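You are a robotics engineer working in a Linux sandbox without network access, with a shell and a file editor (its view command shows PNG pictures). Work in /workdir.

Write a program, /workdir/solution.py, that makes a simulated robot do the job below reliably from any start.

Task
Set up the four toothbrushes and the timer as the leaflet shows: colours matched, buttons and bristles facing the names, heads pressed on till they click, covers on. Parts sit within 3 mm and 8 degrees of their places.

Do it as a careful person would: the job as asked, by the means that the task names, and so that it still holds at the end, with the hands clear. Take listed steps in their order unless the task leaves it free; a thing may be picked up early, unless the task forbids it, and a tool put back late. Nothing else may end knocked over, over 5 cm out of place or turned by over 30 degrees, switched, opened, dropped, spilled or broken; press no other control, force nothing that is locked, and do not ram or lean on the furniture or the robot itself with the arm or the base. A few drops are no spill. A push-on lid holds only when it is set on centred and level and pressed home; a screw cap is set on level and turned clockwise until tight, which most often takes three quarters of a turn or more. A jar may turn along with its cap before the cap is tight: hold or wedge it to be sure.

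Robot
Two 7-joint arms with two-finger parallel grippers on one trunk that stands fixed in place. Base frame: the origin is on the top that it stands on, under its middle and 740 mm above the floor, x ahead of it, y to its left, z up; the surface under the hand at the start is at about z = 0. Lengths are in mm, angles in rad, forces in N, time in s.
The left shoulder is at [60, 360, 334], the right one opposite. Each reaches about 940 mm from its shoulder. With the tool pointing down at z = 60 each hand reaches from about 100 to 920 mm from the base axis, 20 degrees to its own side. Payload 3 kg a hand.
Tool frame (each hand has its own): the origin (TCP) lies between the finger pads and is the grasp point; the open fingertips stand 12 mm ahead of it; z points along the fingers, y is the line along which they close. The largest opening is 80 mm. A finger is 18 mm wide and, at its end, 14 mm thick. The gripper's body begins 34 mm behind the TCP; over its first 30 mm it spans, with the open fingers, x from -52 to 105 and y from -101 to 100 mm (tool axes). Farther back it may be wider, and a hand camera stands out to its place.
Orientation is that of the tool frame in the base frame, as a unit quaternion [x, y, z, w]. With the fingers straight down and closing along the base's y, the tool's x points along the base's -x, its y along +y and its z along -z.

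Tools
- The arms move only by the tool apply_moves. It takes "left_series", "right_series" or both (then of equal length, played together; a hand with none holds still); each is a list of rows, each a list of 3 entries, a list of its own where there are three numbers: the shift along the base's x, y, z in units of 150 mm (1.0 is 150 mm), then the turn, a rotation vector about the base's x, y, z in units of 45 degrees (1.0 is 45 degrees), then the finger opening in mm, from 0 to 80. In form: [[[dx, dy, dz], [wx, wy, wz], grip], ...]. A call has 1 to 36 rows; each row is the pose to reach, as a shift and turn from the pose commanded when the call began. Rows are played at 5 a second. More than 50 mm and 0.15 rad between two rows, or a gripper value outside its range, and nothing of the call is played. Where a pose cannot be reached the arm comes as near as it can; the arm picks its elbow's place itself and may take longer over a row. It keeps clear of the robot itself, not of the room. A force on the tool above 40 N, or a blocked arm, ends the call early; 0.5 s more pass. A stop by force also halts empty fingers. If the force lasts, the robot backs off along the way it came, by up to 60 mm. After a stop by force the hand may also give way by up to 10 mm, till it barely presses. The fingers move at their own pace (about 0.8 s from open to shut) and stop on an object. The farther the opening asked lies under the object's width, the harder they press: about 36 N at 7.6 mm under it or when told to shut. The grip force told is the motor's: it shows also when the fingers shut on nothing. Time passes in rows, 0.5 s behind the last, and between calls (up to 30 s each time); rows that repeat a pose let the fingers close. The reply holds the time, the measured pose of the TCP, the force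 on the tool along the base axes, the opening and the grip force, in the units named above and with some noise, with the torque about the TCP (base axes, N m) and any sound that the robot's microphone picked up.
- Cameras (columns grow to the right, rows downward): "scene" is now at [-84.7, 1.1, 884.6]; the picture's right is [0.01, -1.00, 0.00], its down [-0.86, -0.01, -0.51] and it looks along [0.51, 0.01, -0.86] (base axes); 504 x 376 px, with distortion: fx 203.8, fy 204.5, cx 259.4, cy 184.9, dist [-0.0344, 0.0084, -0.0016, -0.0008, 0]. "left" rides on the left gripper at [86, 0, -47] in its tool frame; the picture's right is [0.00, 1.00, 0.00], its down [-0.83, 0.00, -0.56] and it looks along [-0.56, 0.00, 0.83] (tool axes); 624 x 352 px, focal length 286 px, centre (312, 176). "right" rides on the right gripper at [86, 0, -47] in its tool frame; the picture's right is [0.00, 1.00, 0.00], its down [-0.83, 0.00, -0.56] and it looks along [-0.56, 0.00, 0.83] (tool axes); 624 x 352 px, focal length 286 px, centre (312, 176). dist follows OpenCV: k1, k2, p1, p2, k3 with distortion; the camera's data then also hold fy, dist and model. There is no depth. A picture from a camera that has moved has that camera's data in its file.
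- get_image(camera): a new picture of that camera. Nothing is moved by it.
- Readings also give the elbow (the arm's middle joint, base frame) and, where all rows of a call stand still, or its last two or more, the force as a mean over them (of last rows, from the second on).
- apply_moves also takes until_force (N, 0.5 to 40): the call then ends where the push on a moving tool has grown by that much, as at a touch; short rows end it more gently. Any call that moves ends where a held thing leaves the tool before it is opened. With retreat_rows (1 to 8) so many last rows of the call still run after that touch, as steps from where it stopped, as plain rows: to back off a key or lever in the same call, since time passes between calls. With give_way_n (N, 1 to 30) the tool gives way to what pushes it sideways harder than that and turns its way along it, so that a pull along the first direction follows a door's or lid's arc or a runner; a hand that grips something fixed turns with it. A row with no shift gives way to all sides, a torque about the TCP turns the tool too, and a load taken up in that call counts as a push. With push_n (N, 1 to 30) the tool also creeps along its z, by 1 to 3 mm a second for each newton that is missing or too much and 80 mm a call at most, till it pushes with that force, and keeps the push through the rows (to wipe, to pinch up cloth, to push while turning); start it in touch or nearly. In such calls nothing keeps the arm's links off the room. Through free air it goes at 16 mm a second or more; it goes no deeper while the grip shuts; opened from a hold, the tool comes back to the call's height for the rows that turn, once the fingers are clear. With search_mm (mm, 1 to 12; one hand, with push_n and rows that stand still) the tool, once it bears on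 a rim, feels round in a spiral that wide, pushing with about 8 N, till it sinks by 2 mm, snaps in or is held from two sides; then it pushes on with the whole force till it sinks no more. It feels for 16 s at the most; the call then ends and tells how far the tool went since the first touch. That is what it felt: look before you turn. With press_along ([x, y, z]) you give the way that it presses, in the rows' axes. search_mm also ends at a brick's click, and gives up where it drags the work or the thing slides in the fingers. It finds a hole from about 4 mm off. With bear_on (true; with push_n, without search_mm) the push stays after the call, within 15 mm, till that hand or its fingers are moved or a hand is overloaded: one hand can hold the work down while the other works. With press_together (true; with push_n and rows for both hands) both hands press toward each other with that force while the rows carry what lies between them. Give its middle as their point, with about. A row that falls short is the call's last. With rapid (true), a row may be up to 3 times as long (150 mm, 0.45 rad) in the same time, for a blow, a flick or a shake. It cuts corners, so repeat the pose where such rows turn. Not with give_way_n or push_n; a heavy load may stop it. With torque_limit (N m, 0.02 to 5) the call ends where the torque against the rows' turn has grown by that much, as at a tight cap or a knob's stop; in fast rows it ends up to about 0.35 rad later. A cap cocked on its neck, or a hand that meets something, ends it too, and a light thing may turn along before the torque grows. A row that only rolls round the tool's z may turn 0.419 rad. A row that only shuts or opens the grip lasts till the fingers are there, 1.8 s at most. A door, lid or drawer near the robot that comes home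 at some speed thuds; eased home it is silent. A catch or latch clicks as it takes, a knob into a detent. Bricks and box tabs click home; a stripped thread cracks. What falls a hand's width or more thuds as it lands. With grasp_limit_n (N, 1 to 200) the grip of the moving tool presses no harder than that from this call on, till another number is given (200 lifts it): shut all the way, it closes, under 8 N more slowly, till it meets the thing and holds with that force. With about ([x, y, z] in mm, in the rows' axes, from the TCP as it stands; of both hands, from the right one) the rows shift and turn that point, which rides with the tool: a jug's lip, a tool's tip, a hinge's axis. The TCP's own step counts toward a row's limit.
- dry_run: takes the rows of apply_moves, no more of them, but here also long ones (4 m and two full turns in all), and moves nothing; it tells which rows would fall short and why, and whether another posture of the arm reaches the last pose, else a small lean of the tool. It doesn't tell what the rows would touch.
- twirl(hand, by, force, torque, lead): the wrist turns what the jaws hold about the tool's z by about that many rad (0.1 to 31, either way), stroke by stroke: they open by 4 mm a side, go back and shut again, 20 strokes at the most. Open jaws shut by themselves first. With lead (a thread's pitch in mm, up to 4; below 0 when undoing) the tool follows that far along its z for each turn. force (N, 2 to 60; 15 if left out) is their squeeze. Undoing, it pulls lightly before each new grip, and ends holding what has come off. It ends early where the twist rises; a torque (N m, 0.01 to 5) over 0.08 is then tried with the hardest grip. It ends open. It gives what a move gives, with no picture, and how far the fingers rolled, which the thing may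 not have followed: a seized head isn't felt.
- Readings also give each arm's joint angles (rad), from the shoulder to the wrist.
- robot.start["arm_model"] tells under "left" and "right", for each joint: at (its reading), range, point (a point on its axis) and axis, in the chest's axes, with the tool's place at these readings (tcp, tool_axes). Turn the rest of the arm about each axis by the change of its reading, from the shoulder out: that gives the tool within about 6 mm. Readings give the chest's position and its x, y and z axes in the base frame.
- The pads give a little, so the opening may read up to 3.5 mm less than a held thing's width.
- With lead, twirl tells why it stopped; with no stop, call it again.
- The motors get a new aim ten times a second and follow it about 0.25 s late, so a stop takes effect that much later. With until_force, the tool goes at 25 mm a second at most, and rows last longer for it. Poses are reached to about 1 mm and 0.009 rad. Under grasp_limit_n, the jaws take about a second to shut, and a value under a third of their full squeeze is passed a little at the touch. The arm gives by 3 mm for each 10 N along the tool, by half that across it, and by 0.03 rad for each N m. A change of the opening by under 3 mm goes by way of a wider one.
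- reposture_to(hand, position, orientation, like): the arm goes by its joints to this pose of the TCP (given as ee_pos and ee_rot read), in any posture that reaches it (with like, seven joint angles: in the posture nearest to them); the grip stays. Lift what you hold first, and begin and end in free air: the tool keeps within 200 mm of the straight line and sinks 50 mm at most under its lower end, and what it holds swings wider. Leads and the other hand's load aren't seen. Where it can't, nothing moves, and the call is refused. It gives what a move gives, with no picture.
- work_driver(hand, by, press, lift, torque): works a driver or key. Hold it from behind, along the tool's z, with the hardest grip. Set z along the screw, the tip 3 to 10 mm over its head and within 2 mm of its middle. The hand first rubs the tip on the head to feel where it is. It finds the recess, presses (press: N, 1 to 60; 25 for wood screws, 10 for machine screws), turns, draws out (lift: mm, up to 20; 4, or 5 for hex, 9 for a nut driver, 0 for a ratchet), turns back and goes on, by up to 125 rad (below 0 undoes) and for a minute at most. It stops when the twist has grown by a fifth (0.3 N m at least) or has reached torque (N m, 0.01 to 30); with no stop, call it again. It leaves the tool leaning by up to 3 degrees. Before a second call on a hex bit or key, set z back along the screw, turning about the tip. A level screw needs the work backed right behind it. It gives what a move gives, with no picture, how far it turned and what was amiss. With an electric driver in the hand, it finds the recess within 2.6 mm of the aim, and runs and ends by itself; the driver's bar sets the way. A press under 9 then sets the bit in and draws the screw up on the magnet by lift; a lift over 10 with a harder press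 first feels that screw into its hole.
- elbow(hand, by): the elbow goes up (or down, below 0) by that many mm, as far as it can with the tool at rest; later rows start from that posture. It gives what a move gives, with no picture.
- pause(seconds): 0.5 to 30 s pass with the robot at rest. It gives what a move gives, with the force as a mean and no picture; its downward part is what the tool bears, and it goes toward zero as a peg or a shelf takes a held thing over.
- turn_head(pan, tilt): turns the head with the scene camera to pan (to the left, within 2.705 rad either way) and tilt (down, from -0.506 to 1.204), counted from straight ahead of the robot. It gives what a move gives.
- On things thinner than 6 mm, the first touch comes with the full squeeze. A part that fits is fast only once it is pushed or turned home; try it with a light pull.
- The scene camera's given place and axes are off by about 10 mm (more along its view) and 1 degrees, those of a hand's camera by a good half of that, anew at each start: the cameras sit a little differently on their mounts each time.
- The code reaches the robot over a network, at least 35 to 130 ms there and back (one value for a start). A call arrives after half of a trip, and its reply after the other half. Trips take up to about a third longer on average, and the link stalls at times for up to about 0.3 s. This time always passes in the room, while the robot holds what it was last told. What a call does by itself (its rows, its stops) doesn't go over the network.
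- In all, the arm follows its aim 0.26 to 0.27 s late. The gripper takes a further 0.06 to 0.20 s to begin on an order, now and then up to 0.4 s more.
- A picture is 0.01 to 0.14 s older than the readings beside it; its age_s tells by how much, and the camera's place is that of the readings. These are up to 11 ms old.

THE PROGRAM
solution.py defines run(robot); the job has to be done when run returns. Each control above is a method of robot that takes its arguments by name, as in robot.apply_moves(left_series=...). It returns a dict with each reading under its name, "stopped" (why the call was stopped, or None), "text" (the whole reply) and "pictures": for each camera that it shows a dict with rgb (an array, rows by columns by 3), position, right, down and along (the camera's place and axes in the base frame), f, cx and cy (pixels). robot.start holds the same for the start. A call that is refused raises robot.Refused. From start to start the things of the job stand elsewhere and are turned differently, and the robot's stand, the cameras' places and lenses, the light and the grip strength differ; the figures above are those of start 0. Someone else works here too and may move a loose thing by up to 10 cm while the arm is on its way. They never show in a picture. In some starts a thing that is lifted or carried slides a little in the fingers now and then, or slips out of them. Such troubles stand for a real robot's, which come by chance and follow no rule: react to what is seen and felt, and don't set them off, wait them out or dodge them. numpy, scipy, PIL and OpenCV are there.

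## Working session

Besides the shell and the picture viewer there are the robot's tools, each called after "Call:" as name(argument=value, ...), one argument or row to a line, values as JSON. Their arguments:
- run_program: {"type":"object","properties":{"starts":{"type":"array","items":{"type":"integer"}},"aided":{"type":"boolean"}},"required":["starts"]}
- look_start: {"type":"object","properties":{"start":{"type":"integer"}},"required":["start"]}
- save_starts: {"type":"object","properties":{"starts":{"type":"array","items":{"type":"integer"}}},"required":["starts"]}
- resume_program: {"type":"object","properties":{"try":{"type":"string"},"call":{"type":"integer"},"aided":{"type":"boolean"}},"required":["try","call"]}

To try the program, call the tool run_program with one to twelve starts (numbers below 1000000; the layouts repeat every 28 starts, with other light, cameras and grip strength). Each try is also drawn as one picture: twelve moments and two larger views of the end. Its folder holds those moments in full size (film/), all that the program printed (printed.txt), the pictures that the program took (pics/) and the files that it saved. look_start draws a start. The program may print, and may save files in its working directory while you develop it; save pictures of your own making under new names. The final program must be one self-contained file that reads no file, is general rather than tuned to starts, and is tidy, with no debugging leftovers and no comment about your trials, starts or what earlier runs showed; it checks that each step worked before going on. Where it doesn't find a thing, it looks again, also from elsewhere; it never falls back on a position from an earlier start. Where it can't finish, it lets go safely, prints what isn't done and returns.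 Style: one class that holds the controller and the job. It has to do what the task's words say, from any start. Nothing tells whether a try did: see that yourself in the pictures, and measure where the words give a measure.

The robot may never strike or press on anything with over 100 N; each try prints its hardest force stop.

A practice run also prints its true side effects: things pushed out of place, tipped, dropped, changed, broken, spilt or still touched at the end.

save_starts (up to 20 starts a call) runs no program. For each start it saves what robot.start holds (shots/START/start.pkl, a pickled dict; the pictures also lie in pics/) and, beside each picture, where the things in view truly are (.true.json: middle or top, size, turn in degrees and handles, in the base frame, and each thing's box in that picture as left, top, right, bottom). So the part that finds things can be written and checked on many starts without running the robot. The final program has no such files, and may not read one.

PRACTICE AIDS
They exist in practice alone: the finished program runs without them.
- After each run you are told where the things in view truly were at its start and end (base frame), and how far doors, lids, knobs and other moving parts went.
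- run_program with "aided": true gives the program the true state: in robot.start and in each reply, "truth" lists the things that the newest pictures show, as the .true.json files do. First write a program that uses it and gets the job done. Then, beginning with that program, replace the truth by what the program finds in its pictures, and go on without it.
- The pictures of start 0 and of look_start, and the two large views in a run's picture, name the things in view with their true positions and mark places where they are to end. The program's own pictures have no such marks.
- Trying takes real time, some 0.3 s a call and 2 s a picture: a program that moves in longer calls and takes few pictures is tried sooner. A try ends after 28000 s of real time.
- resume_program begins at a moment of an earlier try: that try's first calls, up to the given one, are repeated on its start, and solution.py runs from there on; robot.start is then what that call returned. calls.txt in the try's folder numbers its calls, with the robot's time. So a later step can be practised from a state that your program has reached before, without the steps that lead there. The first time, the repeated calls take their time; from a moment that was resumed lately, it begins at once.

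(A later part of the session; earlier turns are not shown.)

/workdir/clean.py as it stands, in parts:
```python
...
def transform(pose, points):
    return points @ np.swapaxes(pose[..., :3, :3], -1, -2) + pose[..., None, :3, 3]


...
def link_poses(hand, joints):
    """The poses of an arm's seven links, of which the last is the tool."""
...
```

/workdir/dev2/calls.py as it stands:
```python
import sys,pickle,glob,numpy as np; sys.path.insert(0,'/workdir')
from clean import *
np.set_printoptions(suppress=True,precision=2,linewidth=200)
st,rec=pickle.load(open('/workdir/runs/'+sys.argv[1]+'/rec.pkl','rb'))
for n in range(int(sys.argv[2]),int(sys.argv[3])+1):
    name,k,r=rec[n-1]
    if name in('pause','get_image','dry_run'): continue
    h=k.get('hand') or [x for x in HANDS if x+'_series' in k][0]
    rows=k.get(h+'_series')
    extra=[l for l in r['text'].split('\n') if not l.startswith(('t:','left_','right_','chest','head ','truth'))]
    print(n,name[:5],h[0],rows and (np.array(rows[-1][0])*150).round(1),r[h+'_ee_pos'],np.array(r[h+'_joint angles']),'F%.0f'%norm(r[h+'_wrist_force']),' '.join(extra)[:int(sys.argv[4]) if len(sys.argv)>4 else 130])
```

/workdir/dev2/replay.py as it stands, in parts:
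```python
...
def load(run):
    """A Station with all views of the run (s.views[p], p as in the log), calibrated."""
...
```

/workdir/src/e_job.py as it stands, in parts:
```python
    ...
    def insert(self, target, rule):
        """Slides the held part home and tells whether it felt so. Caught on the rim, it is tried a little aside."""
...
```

```bash
cd /workdir; grep -A14 "STEP head blue" runs/021_start177/log.txt | cut -c1-140 | grep -v 'aim\|posture' | head -12;  grep -h -B3 '^!!.*\(clear way\|did not get\|met something\)' runs/022_start{384,472,443}/log.txt | cut -c1-170; grep -h "p162 refine\|p189 refine" runs/022_start{295,443}/log.txt | cut -c1-150;  grep -h "p5[25] refine" runs/022_start324/log.txt | cut -c1-150
```

```text
STEP head blue #532 t=687
  plan ('right', 'blue', np.float64(3.2), '[0.0 0.0 70.0 -11.8 -11.8 -89.4]') head 1.8s
  #541 p99 refine head:white True sup 0.41 [356.8 -468.9 4.0 -0.0 -0.0 -91.1] moved 0.5 TRUE d[-0.2  0.2  0. ] yaw -90.0
  #547 p100 refine head:white True sup 0.45 [357.0 -469.0 4.0 0.0 0.0 -89.6] moved 0.2 TRUE d[0. 0. 0.] yaw -90.0
  #561 p102 hold sup 0.46 fit [0.2 -0.4 -0.3 -0.3 -0.1 0.0] used 0.0 0.0 open 11.4 TRUE d[-33.2 239.3 239.8] yaw -90.0
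  #566 p103 hold sup 0.36 fit [-0.1 -0.2 -0.2 -0.2 0.2 0.0] used 0.0 0.0 open 11.4 TRUE d[-33.2 238.6 168. ] yaw -90.0
  #572 apply_moves stopped stopped in row 14 (right hand): the force on the tool changed by as much as was asked; the heard None z [323.4, -
  #573 apply_moves stopped stopped in row 8 (right hand): the force on the tool changed by as much as was asked; the  heard snap z [322.6, -
  insert True calls 7 click True err [-0.6 -0.1 -0.2 0.3 0.1 -0.1]
  #580 p105 refine head:white True sup 0.63 [322.8 -64.2 134.0 -0.0 -0.0 -157.7] moved 0.4 TRUE d[-33.  238.6 130. ] yaw -90.0
STEP head pink #580 t=747
  plan ('right', 'pink', np.float64(3.9), '[0.0 0.0 70.0 -11.8 11.8 89.4]') head 5.1s
  #975 p174 refine cover:aqua T sup 0.61 [410.2 -208.8 0.0 0.0 0.0 -0.5] moved 0.8 TRUE d[-0.8  0.2  0. ] yaw -180.0
  #979 p175 refine cover:aqua T sup 0.60 [410.3 -208.8 0.0 0.0 0.0 -0.4] moved 0.1 TRUE d[-0.7  0.2  0. ] yaw -180.0
  #980 apply_moves stopped stopped in row 1 (right hand): the arm was blocked (forearm on something outside); the com heard None z [416.1, -206.9, 59.4] F [-0.2, -0.3, 0.
!! advance the hand did not get to its place
--
  #900 p164 refine cover:aqua T sup 0.65 [282.2 -81.2 186.0 0.0 0.0 89.9] moved 0.4 TRUE d[ 0.2 -0.2 -0. ] yaw -91.0
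STEP cover orange #900 t=1154
  plan ('left', 'orange', np.float64(8.2), '[0.0 0.0 24.0 -11.8 -11.8 -89.4]') cover 0.3s
!! advance there is no clear way for the arm
STEP cover orange #938 t=1230
  plan ('left', 'orange', np.float64(9.0), '[0.0 0.0 24.0 0.0 -0.0 180.0]') cover 0.4s
!! advance there is no clear way for the arm
--
  #548 p106 refine ring:pink T sup 0.66 [347.4 266.7 0.0 0.0 0.0 0.0] moved 0.2 TRUE d[0.4 0.7 0. ] yaw -75.0
  #552 p107 refine ring:pink T sup 0.65 [347.5 266.6 0.0 0.0 0.0 0.0] moved 0.1 TRUE d[0.5 0.6 0. ] yaw -75.0
  #556 apply_moves stopped stopped in row 3 (left hand): the force on the tool changed by as much as was asked; the c heard None z [348.8, 270.2, 29.7] F [-0.8, -0.1, -0.
!! advance the fingers met something on the way to the ring
  #865 p162 refine cover:aqua T sup 0.64 [491.3 -344.5 9.3 -42.2 -99.6 101.0] moved 33.4 TRUE d[-0.5  0.  -0.5] yaw 134.0 tilt 90
  #1030 p189 refine cover:aqua T sup 0.69 [409.5 121.1 9.4 51.1 -93.9 -91.8] moved 4.7 TRUE d[-0.1  0.2 -0.9] yaw 58.0 tilt 90
  #248 p52 refine handle:green T sup 0.40 [413.4 138.7 12.5 -85.0 61.2 -93.7] moved 14.4 TRUE d[59.8 -6.9  0.6] yaw -99.0 tilt 90
  #260 p55 refine handle:green T sup 0.32 [413.1 138.9 13.5 -65.6 77.2 -75.5] moved 10.8 TRUE d[59.1 -9.1 -1.2] yaw -99.0 tilt 90
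```

```bash
cd /workdir; python3 dev2/calls.py 022_start384 970 981 200 | cut -c1-330 | sed "s/right joints allow a turn about the tool's z of: \[[^]]*\]//"; sed -n '/p174 refine/{x;p};h' runs/022_start384/log.txt;  cat > /tmp/t.py <<'E'
import sys; sys.path.insert(0,'/workdir/dev2')
from replay import *
st,rec=pickle.load(open('/workdir/runs/022_start384/rec.pkl','rb'))
q=np.array(rec[979][2]['right_joint angles']); L=link_poses('right',q)
for top in ([309,-154,216],[270,-114,216]): print(top,'in link5',transform(inv(L[4]),np.array([top])).round(),'in link6',transform(inv(L[5]),np.array([top])).round(),'link4',transform(inv(L[3]),np.array([top])).round())
st,rec=pickle.load(open('/workdir/runs/021_start30/rec.pkl','rb'))
q=np.array(rec[761][2]['right_joint angles']); L=link_poses('right',q)
for top in ([327,-81,216],): print(top,'in link5',transform(inv(L[4]),np.array([top])).round(),'in link6',transform(inv(L[5]),np.array([top])).round())
E
python3 /tmp/t.py
```

```text
971 repos r None [410.7, -209.5, 134.2] [ 0.26 -0.08  0.15  2.79  0.03  0.43 -2.76] F1 
972 apply r [0. 0. 0.] [410.6, -209.4, 134.4] [ 0.26 -0.08  0.15  2.79  0.02  0.43 -2.75] F1 
976 apply r [ -0.4   0.6 -65.4] [409.6, -209.1, 67.4] [ 0.27  0.16  0.12  2.77 -0.1   0.21 -2.65] F0 
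977 apply r [0.6 0.3 1.6] [410.4, -209.0, 69.0] [ 0.25  0.16  0.14  2.77 -0.07  0.21 -2.67] F1 
980 apply r [  0.    0.2 -15. ] [416.1, -206.9, 59.4] [ 0.28  0.2   0.1   2.75 -0.13  0.18 -2.63] F0  the right forearm leant on something, up to 43 N hardest press of base, trunk or arm so far: 42 N stops so far: 1 stopped in row 1 (rig
981 apply r [0. 0. 0.] [416.0, -207.3, 59.6] [ 0.28  0.2   0.1   2.75 -0.13  0.18 -2.63] F1  the right forearm leant on something, up to 18 N hardest press of base, trunk or arm so far: 42 N stops so far: 1
  plan ('right', 'pink', np.float64(3.2), '[0.0 0.0 24.0 0.0 -0.0 180.0]') cover 1.2s
[309, -154, 216] in link5 [[-12.  97.  52.]] in link6 [[-21.  97.  49.]] link4 [[-82.  98. 436.]]
[270, -114, 216] in link5 [[  3. 151.  49.]] in link6 [[ -6. 151.  49.]] link4 [[-60. 150. 433.]]
[327, -81, 216] in link5 [[-14.  98.  54.]] in link6 [[-26.  98.  49.]]
```

```bash
cd /workdir; ls; ls src dev2; wc -l src/*; cat build.sh
```

```text
build.sh
clean.py
dev
dev2
dr
lg
pics
pl
runs
shots
sm
solution.py
src
start0
dev2:
cal.py
calls.py
col.py
col2.py
data.py
drift.py
drops.py
fake.py
guard.py
guard2.py
guard3.py
hooks.py
lay.py
plans.py
replay.py
s0.py
shape.py
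sup.py
survey0.py
t1.py
t2.py
t3.py
t4.py
vt.py
walls.pkl
walls.py
yaw.py
yaw2.py
yaw3.py
yaw4.py
yaw5.py

src:
a_head.py
b_things.py
c_motion.py
d_vision.py
e_job.py
  149 src/a_head.py
  173 src/b_things.py
  245 src/c_motion.py
  275 src/d_vision.py
  409 src/e_job.py
 1251 total
#!/bin/bash
cd /workdir; cat src/a_head.py src/b_things.py src/c_motion.py src/d_vision.py src/e_job.py > clean.py
if [ "$1" = final ]; then cp clean.py solution.py; else cat clean.py dev2/hooks.py > solution.py; fi
python3 -m pyflakes clean.py 2>/dev/null; python3 -c "import solution"
```

```bash
cd /workdir; cat src/a_head* src/b_things* src/c_motion*
```

```text
"""Sets up four toothbrushes and a sand timer in their stand, as the leaflet shows.

Lengths are in mm, forces in N, and poses are 4 x 4 matrices in the base frame. A part's frame has
its origin in the middle of its foot and z along its axis; button, bristles and names face its -y.
"""
from itertools import product
from types import SimpleNamespace as Record

import cv2
import numpy as np
from numpy.linalg import inv, norm
from scipy.optimize import least_squares
from scipy.spatial.transform import Rotation

X, Y, Z = range(3)
DEG = np.pi / 180


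def move(x=0.0, y=0.0, z=0.0):
    pose = np.eye(4)
    pose[:3, 3] = x, y, z
    return pose


def turn(axis, angle):
    """The rotation about a coordinate axis; an array of angles gives a stack of them."""
    pose = np.tile(np.eye(4), np.shape(angle) + (1, 1))
    i, j = (axis + 1) % 3, (axis + 2) % 3
    pose[..., i, i] = pose[..., j, j] = np.cos(angle)
    pose[..., j, i] = np.sin(angle)
    pose[..., i, j] = -np.sin(angle)
    return pose


def twist(six):
    """The pose for a shift and a rotation vector; rows of them give a stack."""
    six = np.array(six, float)
    pose = np.tile(np.eye(4), six.shape[:-1] + (1, 1))
    pose[..., :3, 3], pose[..., :3, :3] = six[..., :3], Rotation.from_rotvec(six[..., 3:]).as_matrix()
    return pose


def per_radian(spread):
    """Three shifts and three turns, with the turns changed from degrees to radians."""
    return np.array(spread) * (1, 1, 1, DEG, DEG, DEG)


def rotation_vector(pose):
    return Rotation.from_matrix(pose[..., :3, :3]).as_rotvec()


def yaws(step, span=360):
    return turn(Z, np.arange(0, span, step) * DEG)


def heading(pose):
    return np.arctan2(pose[1, 0], pose[0, 0])


def apart(pose, other):
    """How far two poses are from each other, in mm and in degrees."""
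    return norm((pose - other)[:3, 3]), norm(rotation_vector(pose @ inv(other))) / DEG


def transform(pose, points):
    return points @ np.swapaxes(pose[..., :3, :3], -1, -2) + pose[..., None, :3, 3]


def prism(pose, half_x, half_y, bottom, top, corner=0.0):
    """An obstacle: a rectangle with rounded corners, drawn out along the pose's z."""
    return np.r_[inv(pose @ move(z=(bottom + top) / 2))[:3].ravel(),
                 half_x - corner, half_y - corner, (top - bottom) / 2, corner]


def distances(points, prisms):
    """Signed distances from points (..., 3) to m prisms, as (..., m)."""
    prisms, points = prisms.astype("f4"), points.astype("f4")
    x, y, z = (np.abs(points @ prisms[:, 4 * k:4 * k + 3].T + prisms[:, 4 * k + 3]) - prisms[:, 12 + k]
               for k in range(3))

    def join(a, b):
        return np.sqrt(np.maximum(a, 0) ** 2 + np.maximum(b, 0) ** 2) + np.minimum(np.maximum(a, b), 0)

    return join(join(x, y) - prisms[:, 15], z)


# ---------------------------------------------------------------------------------------- the robot
HANDS = ("left", "right")
SIDE = {"left": 1, "right": -1}
SHOULDER = {hand: np.array([60.0, 360.0 * SIDE[hand], 334.0]) for hand in HANDS}
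JOINT_SIGNS = {"left": np.array([-1, 1, -1, 1, -1, 1, -1]), "right": np.ones(7)}
UPPER_ARM, FOREARM, WRIST = np.array([[82.5, 0, 316], [-82.5, 0, 384], [-88, 0, 207]])
JOINT_LOW = np.array([-2.7, -1.6, -2.7, 0.45, -2.2, -0.3, -3.5])
JOINT_HIGH = np.array([2.7, 1.6, 2.7, 2.99, 2.2, 2.4, 1.93])
READY = np.array([0, -0.85, 0, 2.8, 0, 1.19, 0])
PARKED = np.array([0, -1.25, 0, 2.45, 0, 1.94, 0])
DOWN = turn(Y, np.pi)
MOUNT = move(86, 0, -47) @ turn(Y, -34.17 * DEG) @ turn(Z, 90 * DEG)
# Spheres (x, y, z, radius) that wrap the third to the sixth link, the hand and a finger.
ARM_SPHERES = [[(30, 0, 250, 75), (82, -40, 316, 68), (82, 40, 316, 68)],
               [(-50, 0, 60, 72), (-82, 0, 125, 70), (-82, 0, 195, 72)],
               [(0, side * y, z, 65) for side in (-1, 1) for y, z in ((50, -120), (60, -55), (70, 0))],
               [(-30, 0, 0, 65), (-88, 0, -15, 60), (-88, 0, 40, 56)]]
HAND_SPHERES = ([(0, y, -55, 23) for y in np.linspace(-82, 82, 11)]
                + [(0, y, -88, 33) for y in np.linspace(-72, 72, 7)]
                + [(0, -52, -125, 36), (0, 0, -128, 50), (0, 52, -125, 36), (-38, 0, -55, 20), (-38, 0, -72, 20),
                   (50, 0, -78, 25), (92, -12, -64, 28), (92, 12, -64, 28)])
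# For a finger, y counts outward from the face of its pad.
FINGER_SPHERES = [(x, 7, z, 6) for x in (-4, 4) for z in (6, -3)] + [(0, 13, -14, 11), (0, 16, -26, 12)]
TRUNK = [prism(move(), 55, 55, 0, 100, 55), prism(turn(Y, -6 * DEG), 35, 35, 0, 950, 20), prism(move(-85), 70, 90, 820, 980)]
TRUNK += [prism(move(x, y), radius, radius, 0, top, radius) for radius, top in ((100, 125), (70, 400))
          for x, y, _ in SHOULDER.values()]


def link_poses(hand, joints):
    """The poses of an arm's seven links, of which the last is the tool."""
    joints = np.asarray(joints) * JOINT_SIGNS[hand]
    offsets = {3: UPPER_ARM, 4: FOREARM, 6: WRIST}
    pose, poses = move(*SHOULDER[hand]), []
    for k in range(7):
        pose = pose @ move(*offsets.get(k, ())) @ turn(Y if k % 2 else Z, joints[..., k])
        poses.append(pose)
    return poses


def postures(hand, tool):
    """The joint angles that reach a tool pose, up to two sets for each sampled angle of the last joint."""
    def about(axis, angle):
        return turn(axis, angle)[:, :3, :3]

    sign = JOINT_SIGNS[hand]
    q7 = np.repeat(np.linspace(JOINT_LOW[6], JOINT_HIGH[6], 140) * sign[6], 2)
    wrist = tool[:3, :3] @ about(Z, -q7)
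    span = tool[:3, 3] - wrist @ WRIST - SHOULDER[hand]
    bend = ((span ** 2).sum(1) - UPPER_ARM @ UPPER_ARM - FOREARM @ FOREARM) / (2 * norm(UPPER_ARM) * norm(FOREARM))
    q4 = np.arccos(bend.clip(-1, 1)) + np.arctan2(*UPPER_ARM[::2]) - np.arctan2(*FOREARM[::2])
    inner, outer = about(Y, -q4) @ UPPER_ARM + FOREARM, np.einsum("nji,nj->ni", wrist, span)
    roll = -outer[:, Y] / inner[:, X]
    q5 = np.arcsin(roll.clip(-1, 1))
    q5[1::2] = np.copysign(np.pi, q5[1::2]) - q5[1::2]
    q6 = np.arctan2(np.cos(q5) * inner[:, X], inner[:, Z]) - np.arctan2(outer[:, X], outer[:, Z])
    q6 = (q6 + 2) % (2 * np.pi) - 2
    upper = wrist @ about(Y, -q6) @ about(Z, -q5) @ about(Y, -q4)
    flip = np.where(upper[:, 2, 0] > 0, -1, 1)
    q1 = np.arctan2(flip * upper[:, 1, 2], flip * upper[:, 0, 2])
    q2 = flip * np.arccos(upper[:, 2, 2].clip(-1, 1))
    q3 = np.arctan2(flip * upper[:, 2, 1], -flip * upper[:, 2, 0])
    joints = np.stack([q1, q2, q3, q4, q5, q6, q7], 1) * sign
    return joints[(abs(bend) < 1) & (abs(roll) < 1) & ((joints > JOINT_LOW) & (joints < JOINT_HIGH)).all(1)]


# --------------------------------------------------------------------------------------- the things
# A colour is a stretch in the plane of log(red / green) and log(green / blue), and a tolerance.
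COLOURS = {
    "blue": ((-0.06, -0.13), (-0.27, -0.33), 0.06),
    "pink": ((0.32, -0.02), (0.52, 0.0), 0.08),
    "green": ((-0.12, 0.27), (-0.30, 0.52), 0.10),
    "orange": ((0.34, 0.24), (0.56, 0.75), 0.06),
    "purple": ((0.24, -0.12), (0.22, -0.34), 0.075),
    "aqua": ((-0.04, 0.07), (-0.12, -0.04), 0.035),
    "grey": ((0.0, -0.02), (0.08, 0.09), 0.04),
    "white": ((-0.03, -0.02), (0.12, 0.15), 0.04),
}
WOOD = np.array([0.19, 0.27])
HOLES = {"blue": -112, "pink": -56, "purple": 0, "green": 56, "orange": 112}
PANEL_RADIUS, PANEL_ANGLE = 12.9, 32.3
ROW = (-84, -28, 28, 84)
# What stands on the trays: x, y, radius and height of cups, pegs and pins.
HANDLE_TRAY = [(x, 45, 17, 22) for x in ROW] + [(x, -45, 6, 18) for x in ROW]
HEAD_TRAY = [(x, 0, 3, 16) for x in ROW] + [(x, -60, 5, 12) for x in ROW] + [(0, 60, 17, 22)]
TRAY_ROWS = {"handle": (0, 45, 4), "ring": (0, -45, 10), "head": (1, 0, 4)}
LABELS = {"blue": (-111.94, 18.8), "pink": (-56.08, 19.68), "green": (56.25, 19.06), "orange": (111.78, 18.9)}


def loft(colour, *levels, x=0.0, y=0.0, lines=()):
    """A convex piece through circles (z, radius) or rounded rectangles (z, half x, half y, corner).

    Its lines are closed curves that show on its faces, as rows of a point and the face's normal."""
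    levels = np.array([level if len(level) == 4 else level + level[1:] * 2 for level in levels], float)
    angle = (np.arange(32) + 0.5) * np.pi / 16
    way = np.c_[np.cos(angle), np.sin(angle)]
    points = [np.c_[np.sign(way) * (level[1:3] - level[3]) + way * level[3] + (x, y), np.full(32, level[0])]
              for level in levels]
    return Record(colour=colour, points=np.vstack(points), centre=np.array([x, y, levels[:, 0].mean()]), lines=lines,
                  size=(*levels[:, 1:3].max(0), levels[0, 0], levels[-1, 0], levels[:, 3].max()))


def rim(radius, z):
    return np.array([(radius * np.cos(a), radius * np.sin(a), z, 0, 0, 1) for a in np.arange(32) * np.pi / 16])


def panel():
    arc = np.linspace(-PANEL_ANGLE, PANEL_ANGLE, 7) * DEG
    return np.array([(PANEL_RADIUS * np.sin(a), -PANEL_RADIUS * np.cos(a), z, np.sin(a), -np.cos(a), 0)
                     for z, angles in ((40, arc), (100, arc[::-1])) for a in angles])


def circles(radius, *heights, y=0.0):
    return np.array([(radius * np.cos(a), y + radius * np.sin(a), z)
                     for z in heights for a in np.arange(0.5, 6) * np.pi / 3])


def frame_of_marks(half_x, half_y, z):
    steps = np.linspace(-0.8, 0.8, 6)
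    return np.array([(half_x * a, half_y * b, z) for s in (-1, 1) for t in steps for a, b in ((s, t), (t, s))])


def new_thing(kind, colour=None):
    """A thing's model. Pieces give its outline and bulk the room that it takes; marks (colour, weight,
    points) tell where its colours show and, with a weight below zero, where they must not."""
    bulk = None
    if kind == "timer":
        pieces = [loft(colour, (0, 12), (1, 12.8), (26.5, 12.8)), loft(None, (26.5, 12), (82, 12)),
                  loft(colour, (82.3, 12.8), (92.5, 12.8), (94, 11.5))]
        marks = [(colour, 0.7, circles(8, 89)), (colour, 0.5, circles(8, 5, 16)),
                 (colour, -0.7, circles(20, 11, 50, 88)), (colour, -0.1, circles(4, 73))]
    elif kind == "handle":
        pieces = [loft(colour, (0, 13), (45, 13), (100, 12.7), (117.6, 10.6), lines=[rim(10.6, 117.6), panel()]),
                  loft("white", (118, 6.15), (125.5, 6.15), lines=[rim(6.15, 125.5)]), loft(None, (126, 2.1), (148, 2.1))]
        marks = [(colour, 1.3, circles(9, 30, 60, 95, 110)), (colour, -1.5, circles(21, 35, 75, 110, 135))]
    elif kind == "ring":
        pieces = [loft(colour, (0, 10.25), (8, 10.25), lines=[rim(10.25, 8), rim(6.7, 8)])]
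        marks = [(colour, 1, circles(8.6, 5, 8)), (colour, -1, circles(17, 4))]
    elif kind == "head":
        pieces = [loft(colour, (0, 6.8), (21, 6.75), (34, 4.8), (46, 3.3)), loft(colour, (46, 3.3), (58, 3.3)),
                  loft(colour, (55.5, 4.2, 2.1, 1), (57.5, 5.7, 2.1, 1), (77.7, 5.7, 2.1, 1), (79.7, 4.2, 2.1, 1), y=1.2),
                  loft(colour, (57.5, 4.85, 5, 1), (77.6, 4.85, 5, 1), y=-6)]
        marks = [("thin", 1, np.r_[circles(3, 10, 25), circles(1, 45), circles(2, 64, 74)]),
                 ("thin", -0.7, circles(14, 15, 45, 70))]
    elif kind == "cover":
        pieces = [loft(colour, (0, 8.4, 9.6, 1.4), (28.6, 8.4, 9.6, 1.4), (30, 7.1, 8.3, 1.4))]
        marks = [(colour, 1, circles(6, 10, 20, 28)), (colour, -0.7, circles(18, 4, 26))]
    elif kind == "stand":
        pieces = [loft(name, (30, half, 9.6, 0), x=x, y=-29) for name, (x, half) in LABELS.items()]
        marks = [(name, 0.35, np.array([(x + a, -29 + b, 30) for a in (-15, 0, 15) for b in (-6, 6)]))
                 for name, (x, _) in sorted(LABELS.items(), key=lambda label: label[0] != "green")]
        marks += [("white", 0.25, frame_of_marks(140, 44, 30))]
        bulk = [(move(), 145, 50, 0, 30, 18)]
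    elif kind == "tray":
        pieces = [loft("grey", (0, 120, 100, 10), (11, 120, 100, 10))]
        marks = [("grey", 1, frame_of_marks(110, 90, 8)), ("grey", -1, frame_of_marks(130, 110, 6))]
        bulk = [(move(), 120, 100, 0, 4)] + [edge for side in (-1, 1) for edge in
                                             ((move(117 * side), 4, 100, 0, 14), (move(y=97 * side), 120, 4, 0, 14))]
    elif kind == "leaflet":
        pieces = [loft(None, (0, 210, 0.5, 0), (265, 210, 0.5, 0))]
        pieces[0].points[32:, Y] += 145
        across = np.linspace(-200, 200, 21)
        sides = np.array([(side, 0.55 * z, z) for side in (-1, 1) for z in range(10, 100, 10)])
        marks = [("grey", 0.5, np.array([(x, 4, 7) for x in across])), ("grey", 0.5, sides * (203, 1, 1)),
                 ("grey", -0.5, np.array([(x, -7, 0) for x in across])), ("grey", -0.5, sides * (217, 1, 1))]
        bulk = [(move(y=20) @ turn(X, -np.arctan2(145, 265)), 220, 25, 0, 315), (move(y=165), 220, 40, 0, 270)]
    else:
        pieces = []
        marks = [("warm", side, np.array([(x, -side * y, 0) for x in range(-160, 161, 16) for y in (4, 10, 18)]))
                 for side in (1, -1)]
        bulk = [(move(y=490), 2000, 500, 0, 2000)]
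    bulk = bulk or [(move(*piece.centre[:2]), *piece.size) for piece in pieces]
    return Record(kind=kind, colour=colour, pieces=pieces, marks=marks, bulk=bulk, pose=None, seat=None)


def is_lying(thing):
    return bool(thing.pose[Z, Z] < 0.98)


def prisms_of(thing, pose):
    return [prism(pose @ frame, *size) for frame, *size in thing.bulk]


def finger_pieces(opening):
    return [loft(None, (bottom, half_x, half_y, 1), (top, half_x, half_y, 1), y=side * (opening / 2 + y))
            for side in (-1, 1) for bottom, top, half_x, half_y, y in ((-8, 12, 9.5, 7.5, 7), (-34, -6, 12, 13, 15))]


def unlikeness(colour, tone):
    """How far pixels are from a colour, in units of its tolerance."""
    start, end, tolerance = COLOURS[colour]
    way, offset = np.subtract(end, start, dtype="f4"), tone[..., :2] - np.array(start, "f4")
    offset -= (offset @ way / (way @ way)).clip(0, 1)[..., None] * way
    return np.sqrt(offset[..., 0] ** 2 + offset[..., 1] ** 2) / tolerance


def likeness(colour, tone):
    """How well pixels match a colour; "thin" is white that stands out, "warm" tells wood from wall."""
    if colour == "warm":
        return (tone[..., 1].clip(0.12, 0.42) - 0.23) * 8
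    if colour == "thin":
        return likeness("white", tone) * (tone[..., 2] / 0.15 - 0.4).clip(0, 1)
    return np.exp(-0.5 * unlikeness(colour, tone) ** 2)


# ------------------------------------------------------------------------------------------ the job
# For each kind of part: its length and radius, the turn (degrees) after which it looks the same, the share
# of its outline that proves it, what it sits on, its seat's offset and height, the depth over which it slides
# home and the force that seats it. A hold is its height, its spins about the axis, the width there and its cost.
ANY_SPIN = range(0, 360, 15)
KINDS = {
    "timer": Record(length=94, radius=13, period=15, proof=0.45, base="stand", offset=0, height=8, depth=22, force=7,
                    holds=[(86, ANY_SPIN, 25, 0)] + [(z, ANY_SPIN, 24.5, 8) for z in (60, 38, 18)]),
    "handle": Record(length=148, radius=13, period=360, proof=0.45, base="stand", offset=0, height=8, depth=22, force=7,
< truncated lines 300-307 >
...              holds=[(z, (spin, spin + 180), width, cost) for z, cost in ((24, 0), (31, 2.5))
                           for spin, width in ((90, 16.2), (0, 19.2))]),
}
HOVERS = (110, 65)
# Looks at the table (x, y) and at the stand (place along it): azimuth, pitch and distance follow.
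SURVEY = [(400, 380, 0, 75, 420), (330, 480, 90, 62, 400), (220, 330, 180, 62, 400), (330, 150, -90, 62, 400),
          (400, 120, 0, 62, 420)]
STAND_LOOKS = [(-50, 70, 72, 260), (0, 0, 45, 270), (60, -90, 62, 250), (0, -170, 56, 270)]


def grasps_of(kind):
    """The ways to hold a part: the tool's pose in the part's frame. Steep ones may stand off its axis."""
    return [Record(pose=move(z=z) @ turn(Z, spin * DEG) @ move(np.sign(tilt) * aside) @ turn(Y, tilt * DEG) @ DOWN,
                   width=width, opening=width + 11, cost=cost + aside / 4, failures=0)
            for z, spins, width, cost in KINDS[kind].holds for spin in spins for tilt in range(-90, 91, 15)
            for aside in ((0, 5, 9) if abs(tilt) >= 45 else (0,))]


class Station:
    """The controller and the job. One hand works at a time while the other arm is parked.

    A step that does not work raises RuntimeError; the job then looks again and carries on."""

    def __init__(self, robot):
        self.robot, self.state = robot, dict(robot.start)
        self.random = np.random.default_rng(0)
        self.hand, self.grip, self.clicked = None, 80.0, False
        self.load = self.grasp = self.rooms = self.stances = None
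        self.troubles, self.reviewed = 0, set()
        self.mounts = {hand: MOUNT for hand in HANDS}
        self.casts, self.slants, self.failed = {hand: [] for hand in HANDS}, [], []
        self.stand, self.leaflet = new_thing("stand"), new_thing("leaflet")
        self.trays, self.walls = [new_thing("tray") for _ in HANDS], [new_thing("wall") for _ in range(3)]
        for wall, pose in zip(self.walls, (move(y=520), move(y=-520) @ turn(Z, np.pi), move(670) @ turn(Z, -np.pi / 2))):
            wall.pose = pose
        self.parts = [new_thing("timer", "purple")]
        self.parts += [new_thing(kind, colour or name) for kind, colour in
                       (("handle", None), ("ring", None), ("head", "white"), ("cover", "aqua")) for name in LABELS]
        self.things = [self.stand, self.leaflet, *self.walls, *self.trays, *self.parts]

    # ------------------------------------------------------------------------------------- moving
    def call(self, name, **arguments):
        reply = getattr(self.robot, name)(**arguments)
        self.state.update(reply)
        self.clicked |= any(word in str(reply.get("heard")) for word in ("snap", "click"))
        if self.load and self.opening() < self.grasp.width / 2:
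            self.load.pose, self.load = None, None
            raise RuntimeError("a part slipped out of the fingers")
        return reply

    def joints(self, hand):
        return np.array(self.state[hand + "_joint angles"])

    def opening(self):
        return self.state[self.hand + "_opening"]

    def tool(self):
        pose = move(*self.state[self.hand + "_ee_pos"])
        pose[:3, :3] = Rotation.from_quat(self.state[self.hand + "_ee_rot"]).as_matrix()
        return pose

    def series(self, poses):
        here = self.tool()
        return {self.hand + "_series": [[((pose - here)[:3, 3] / 150).tolist(),
                                         (rotation_vector(pose @ inv(here)) / (45 * DEG)).tolist(),
                                         float(self.grip)] for pose in poses]}

    def play(self, poses, **options):
        """Moves the hand through the poses and tells whether nothing stopped it."""
        return not any(self.call("apply_moves", **self.series(poses[first:first + 20]), **options)["stopped"]
                       for first in range(0, len(poses), 20))

    def glide(self, goal, step=25, **options):
        """Moves the hand in a straight line and tells whether nothing stopped it."""
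        here = self.tool()
        change = np.r_[(goal - here)[:3, 3], rotation_vector(goal @ inv(here))]
        count = 1 + int(max(norm(change[:3]) / step, norm(change[3:]) / 0.1))
        shares = np.arange(1, count + 1)[:, None] / count
        return self.play(move(*here[:3, 3]) @ twist(shares * change) @ move(*-here[:3, 3]) @ here, **options)

    def settle(self, goal, tolerance=0.3):
        """Brings the hand to a pose through free air, correcting until it is there."""
        for _ in range(4):
            if not self.glide(goal):
                break
            shift, angle = apart(self.tool(), goal)
            if shift < tolerance and angle < tolerance:
                break
        if max(apart(self.tool(), goal)) > tolerance + 2:
            raise RuntimeError("the hand did not get to its place")

    def set_grip(self, opening):
        self.grip = opening
        self.play([self.tool()])

    def swing(self, joints):
        """Moves the arm by its joints."""
        pose = link_poses(self.hand, joints)[-1]
        self.call("reposture_to", hand=self.hand, position=pose[:3, 3].tolist(), like=joints.tolist(),
                  orientation=Rotation.from_matrix(pose[:3, :3]).as_quat().tolist())

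    def use(self, hand):
        """Parks the arm at work and brings out the given one, if any."""
        if hand == self.hand:
            return
        if self.hand:
            self.travel(READY)
            self.swing(PARKED)
        self.hand = hand
        if hand:
            self.swing(READY)

    # ----------------------------------------------------------------------------------- planning
    def obstacles(self, hand, leave_out=None, blanket=False, idle=None):
        """The room, the robot's other parts and the things. The blanket covers what may stand unseen."""
        links = link_poses(HANDS[hand == "left"], PARKED if idle is None else idle)
        found = TRUNK + [prism(move(), 2000, 2000, -100, 0), prism(move(950), 500, 2000, 630, 2000),
                         prism(links[0], 64, 134, -85, 64, 15),
                         prism(links[2] @ move(45), 110, 120, 0, 390, 70), prism(links[3] @ move(-60), 95, 130, -60, 450, 70),
                         prism(links[5] @ move(-60), 90, 70, -70, 100, 40), prism(links[6] @ move(30), 90, 108, -140, 14, 30)]
        for thing in self.things:
            if thing.pose is not None and thing is not leave_out and thing is not self.load:
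                found += prisms_of(thing, thing.pose)
        if blanket:
            unseen = any(part.pose is None for part in self.parts if part.kind == "handle")
            found += [prism(move(), 2000, 2000, 0, 160 if unseen else 100), prism(move(900), 250, 2000, 0, 160)]
        if self.leaflet.pose is None:
            found += [prism(move(930), 480, 400, 0, 270)]
        return np.array(found)

    def gaps(self, links, opening, obstacles, laden=False):
        """The clearance to each obstacle, for the poses of an arm's links or for a tool pose alone."""
        spheres = HAND_SPHERES + [(x, side * (y + opening / 2), z, radius)
                                  for x, y, z, radius in FINGER_SPHERES for side in (-1, 1)]
        if laden:
            axis = np.linspace((0, 0, 6), (0, 0, KINDS[self.load.kind].length - 6), 8)
            spheres += [(*centre, 15) for centre in transform(inv(self.grasp.pose), axis)]
        groups = [(link, np.array(group)) for link, group in zip(links[::-1], [spheres, *ARM_SPHERES[::-1]])]
        centres = np.concatenate([transform(link, group[:, :3]) for link, group in groups], -2)
        radii = np.concatenate([group[:, 3] for _, group in groups])
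        return (distances(centres, obstacles) - radii[:, None]).min(-2)

    def reach(self, hand, tool, opening, obstacles, least=1, laden=False, near=None):
        """How awkward and tight it is to take a tool pose (inf if impossible), and the posture for it.

        Given a posture near by, it is the one that a straight move from there leads to."""
        if self.gaps([tool], opening, obstacles, laden).min() < least:
            return np.inf, None
        joints = postures(hand, tool)
        if near is not None:
            change = norm(joints - near, axis=1)
            joints = joints[change <= change.min(initial=1.3)]
        if not len(joints):
            return np.inf, None
        slack = np.minimum(joints - JOINT_LOW, JOINT_HIGH - joints)
        costs = (660 - link_poses(hand, joints)[3][:, Z, 3]) / 70 + 60 * (np.maximum(0.18 - slack, 0) ** 2).sum(1)
        costs += 0.6 * joints[:, 2] ** 2 + 0.5 * joints[:, 4] ** 2
        order = costs.argsort()[:(costs < costs.min() + 5).sum()]
        order = order[::1 + len(order) // 14]
        gap = self.gaps(link_poses(hand, joints[order]), opening, obstacles, laden).min(1)
        costs = np.where(gap > least, costs[order] + (np.maximum(least + 8 - gap, 0) / 4) ** 2, np.inf)
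        return costs.min(), joints[order[costs.argmin()]]

    def route(self, start, goal, clear):
        """Postures to pass from start to goal: direct, over the top, or else found by growing random trees."""
        def lifted(joints, height):
            tool = link_poses(self.hand, joints)[-1]
            above = postures(self.hand, move(z=height - tool[Z, 3]) @ tool) if height > tool[Z, 3] + 20 else []
            return [above[norm(above - joints, axis=1).argmin()]] if len(above) else []

        for via, height in product(([], [np.r_[READY[:6], (start[6] + goal[6]) / 2]]), range(0, 451, 50)):
            route = [start] + lifted(start, height) + via + lifted(goal, height) + [goal]
            if all(map(clear, route, route[1:])):
                return route
        trees = [[start]], [[goal]]
        for k in range(3000):
            own, other = trees[k % 2], trees[1 - k % 2]
            aim = self.random.normal((start + goal + READY) / 3, np.array([.3, .3, .1, .3, .1, .3, .3]) + abs(goal - start) / 2)
            stem = min(own, key=lambda way: norm(way[-1] - aim))
            node = stem[-1] + (aim.clip(JOINT_LOW + 0.1, JOINT_HIGH - 0.1) - stem[-1]) * self.random.uniform(0.1, 1)
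            tool = link_poses(self.hand, node)[-1]
            if tool[Z, 3] < 520 and tool[Z, Z] < -0.2 and clear(stem[-1], node):
                own.append(stem + [node])
                mate = min(other, key=lambda way: norm(way[-1] - node))
                if clear(node, mate[-1]):
                    return (own[-1] + mate[::-1])[::1 - 2 * (k % 2)]
        raise RuntimeError("there is no clear way for the arm")

    def travel(self, goal):
        """Takes the arm at work to a posture, with what it holds, clear of everything."""
        start = self.joints(self.hand)
        obstacles = self.obstacles(self.hand, blanket=True, idle=self.joints(HANDS[self.hand == "left"]))

        def gaps(joints):
            return self.gaps(link_poses(self.hand, joints), max(self.opening(), self.grip), obstacles, bool(self.load))

        ends = gaps(np.array([start, goal])).min(0)
        wanted = np.minimum(25, ends - 1 - abs(ends) / 5)
        route = self.route(start, goal, lambda a, b: (gaps(np.linspace(a, b, 3 + int(norm(b - a) / 0.04))) >= wanted).all())
        for a, b in zip(route, route[1:]):
            self.leg(a, b)

    def leg(self, start, goal):
        """Moves the joints evenly, in pieces so short that the tool keeps near a straight line."""
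        tools = link_poses(self.hand, np.linspace(start, goal, 9))[-1]
        if abs(tools[:, :3, 3] - np.linspace(tools[0, :3, 3], tools[-1, :3, 3], 9)).max() > 35:
            self.leg(start, (start + goal) / 2)
            return self.leg((start + goal) / 2, goal)
        try:
            self.swing(goal)
        except self.robot.Refused:
            all(self.glide(tool) for tool in tools[2::2])
        if self.state["stopped"] or apart(self.tool(), tools[-1])[0] > 15:
            raise RuntimeError("the arm was stopped on its way")

    def stance(self, part, place, hand, grasp):
        """The cost of holding a part at a place, and the ways to draw back from it and to lift off it."""
        tool = place @ grasp.pose
        key = hand, grasp.width, (tool.round(1) + 0).tobytes(), (place[:3, 3].round() + 0).tobytes()
        if key in self.stances:
            return self.stances[key]
        obstacles = np.vstack([self.rooms[hand], *prisms_of(part, place)])
        cost, joints = self.reach(hand, tool, grasp.opening, obstacles) if tool[Z, Z] < -0.17 else (np.inf, None)

        def leave(way):
            for hover in HOVERS if cost < np.inf else ():
                effort, posture = self.reach(hand, move(*hover * way) @ tool, grasp.opening, obstacles, near=joints)
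                if effort < np.inf:
                    return Record(cost=effort / 2 + (HOVERS[0] - hover) / 15, hover=hover, joints=posture)
            return Record(cost=np.inf)

        back, above = leave(-tool[:3, Z]), leave(np.eye(3)[Z])
        doubt = sum(8 for other, failed in self.failed if other == hand and max(apart(failed, tool)) < 9)
        self.stances[key] = Record(cost=cost + max(back.cost, above.cost) + doubt, back=back, above=above)
        return self.stances[key]

    def holds(self, part, extra=()):
        """The ways (hand, grasp) to have a part in the hand. Planning for it begins here."""
        self.rooms, self.stances = {hand: np.vstack([self.obstacles(hand, leave_out=part), *extra]) for hand in HANDS}, {}
        return [(self.hand, self.grasp)] if self.load else list(product(HANDS, grasps_of(part.kind)))

    def plan(self, part, pose, targets, holds, name=None):
        """The best of the holds and targets for moving a part; with no pose it is held already."""
        def awkwardness(hold):
            hand, grasp = hold
            leans = [np.arccos(-(place @ grasp.pose)[Z, Z].clip(-1, 1)) for place in (pose, targets[0]) if place is not None]
            return grasp.cost + norm(leans) ** 2 * 6 + 0.5 * (hand != self.hand) if max(leans) < 80 * DEG else np.inf

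        best = Record(cost=60, hand=None)
        for cost, (hand, grasp) in sorted(zip(map(awkwardness, holds), holds), key=lambda option: option[0]):
            if cost >= best.cost:
                break
            taking = Record(cost=0, back=Record(joints=self.joints(hand))) if pose is None else self.stance(part, pose, hand, grasp)
            for target in targets if cost + taking.cost < best.cost else []:
                putting = self.stance(part, target, hand, grasp)
                if putting.cost < np.inf:
                    total = cost + taking.cost + putting.cost + 0.1 * abs(taking.back.joints - putting.above.joints)[6]
                    if total < best.cost:
                        best = Record(cost=total, part=part, hand=hand, grasp=grasp, target=target, name=name,
                                      taking=taking, putting=putting)
        return best if best.hand else None
```

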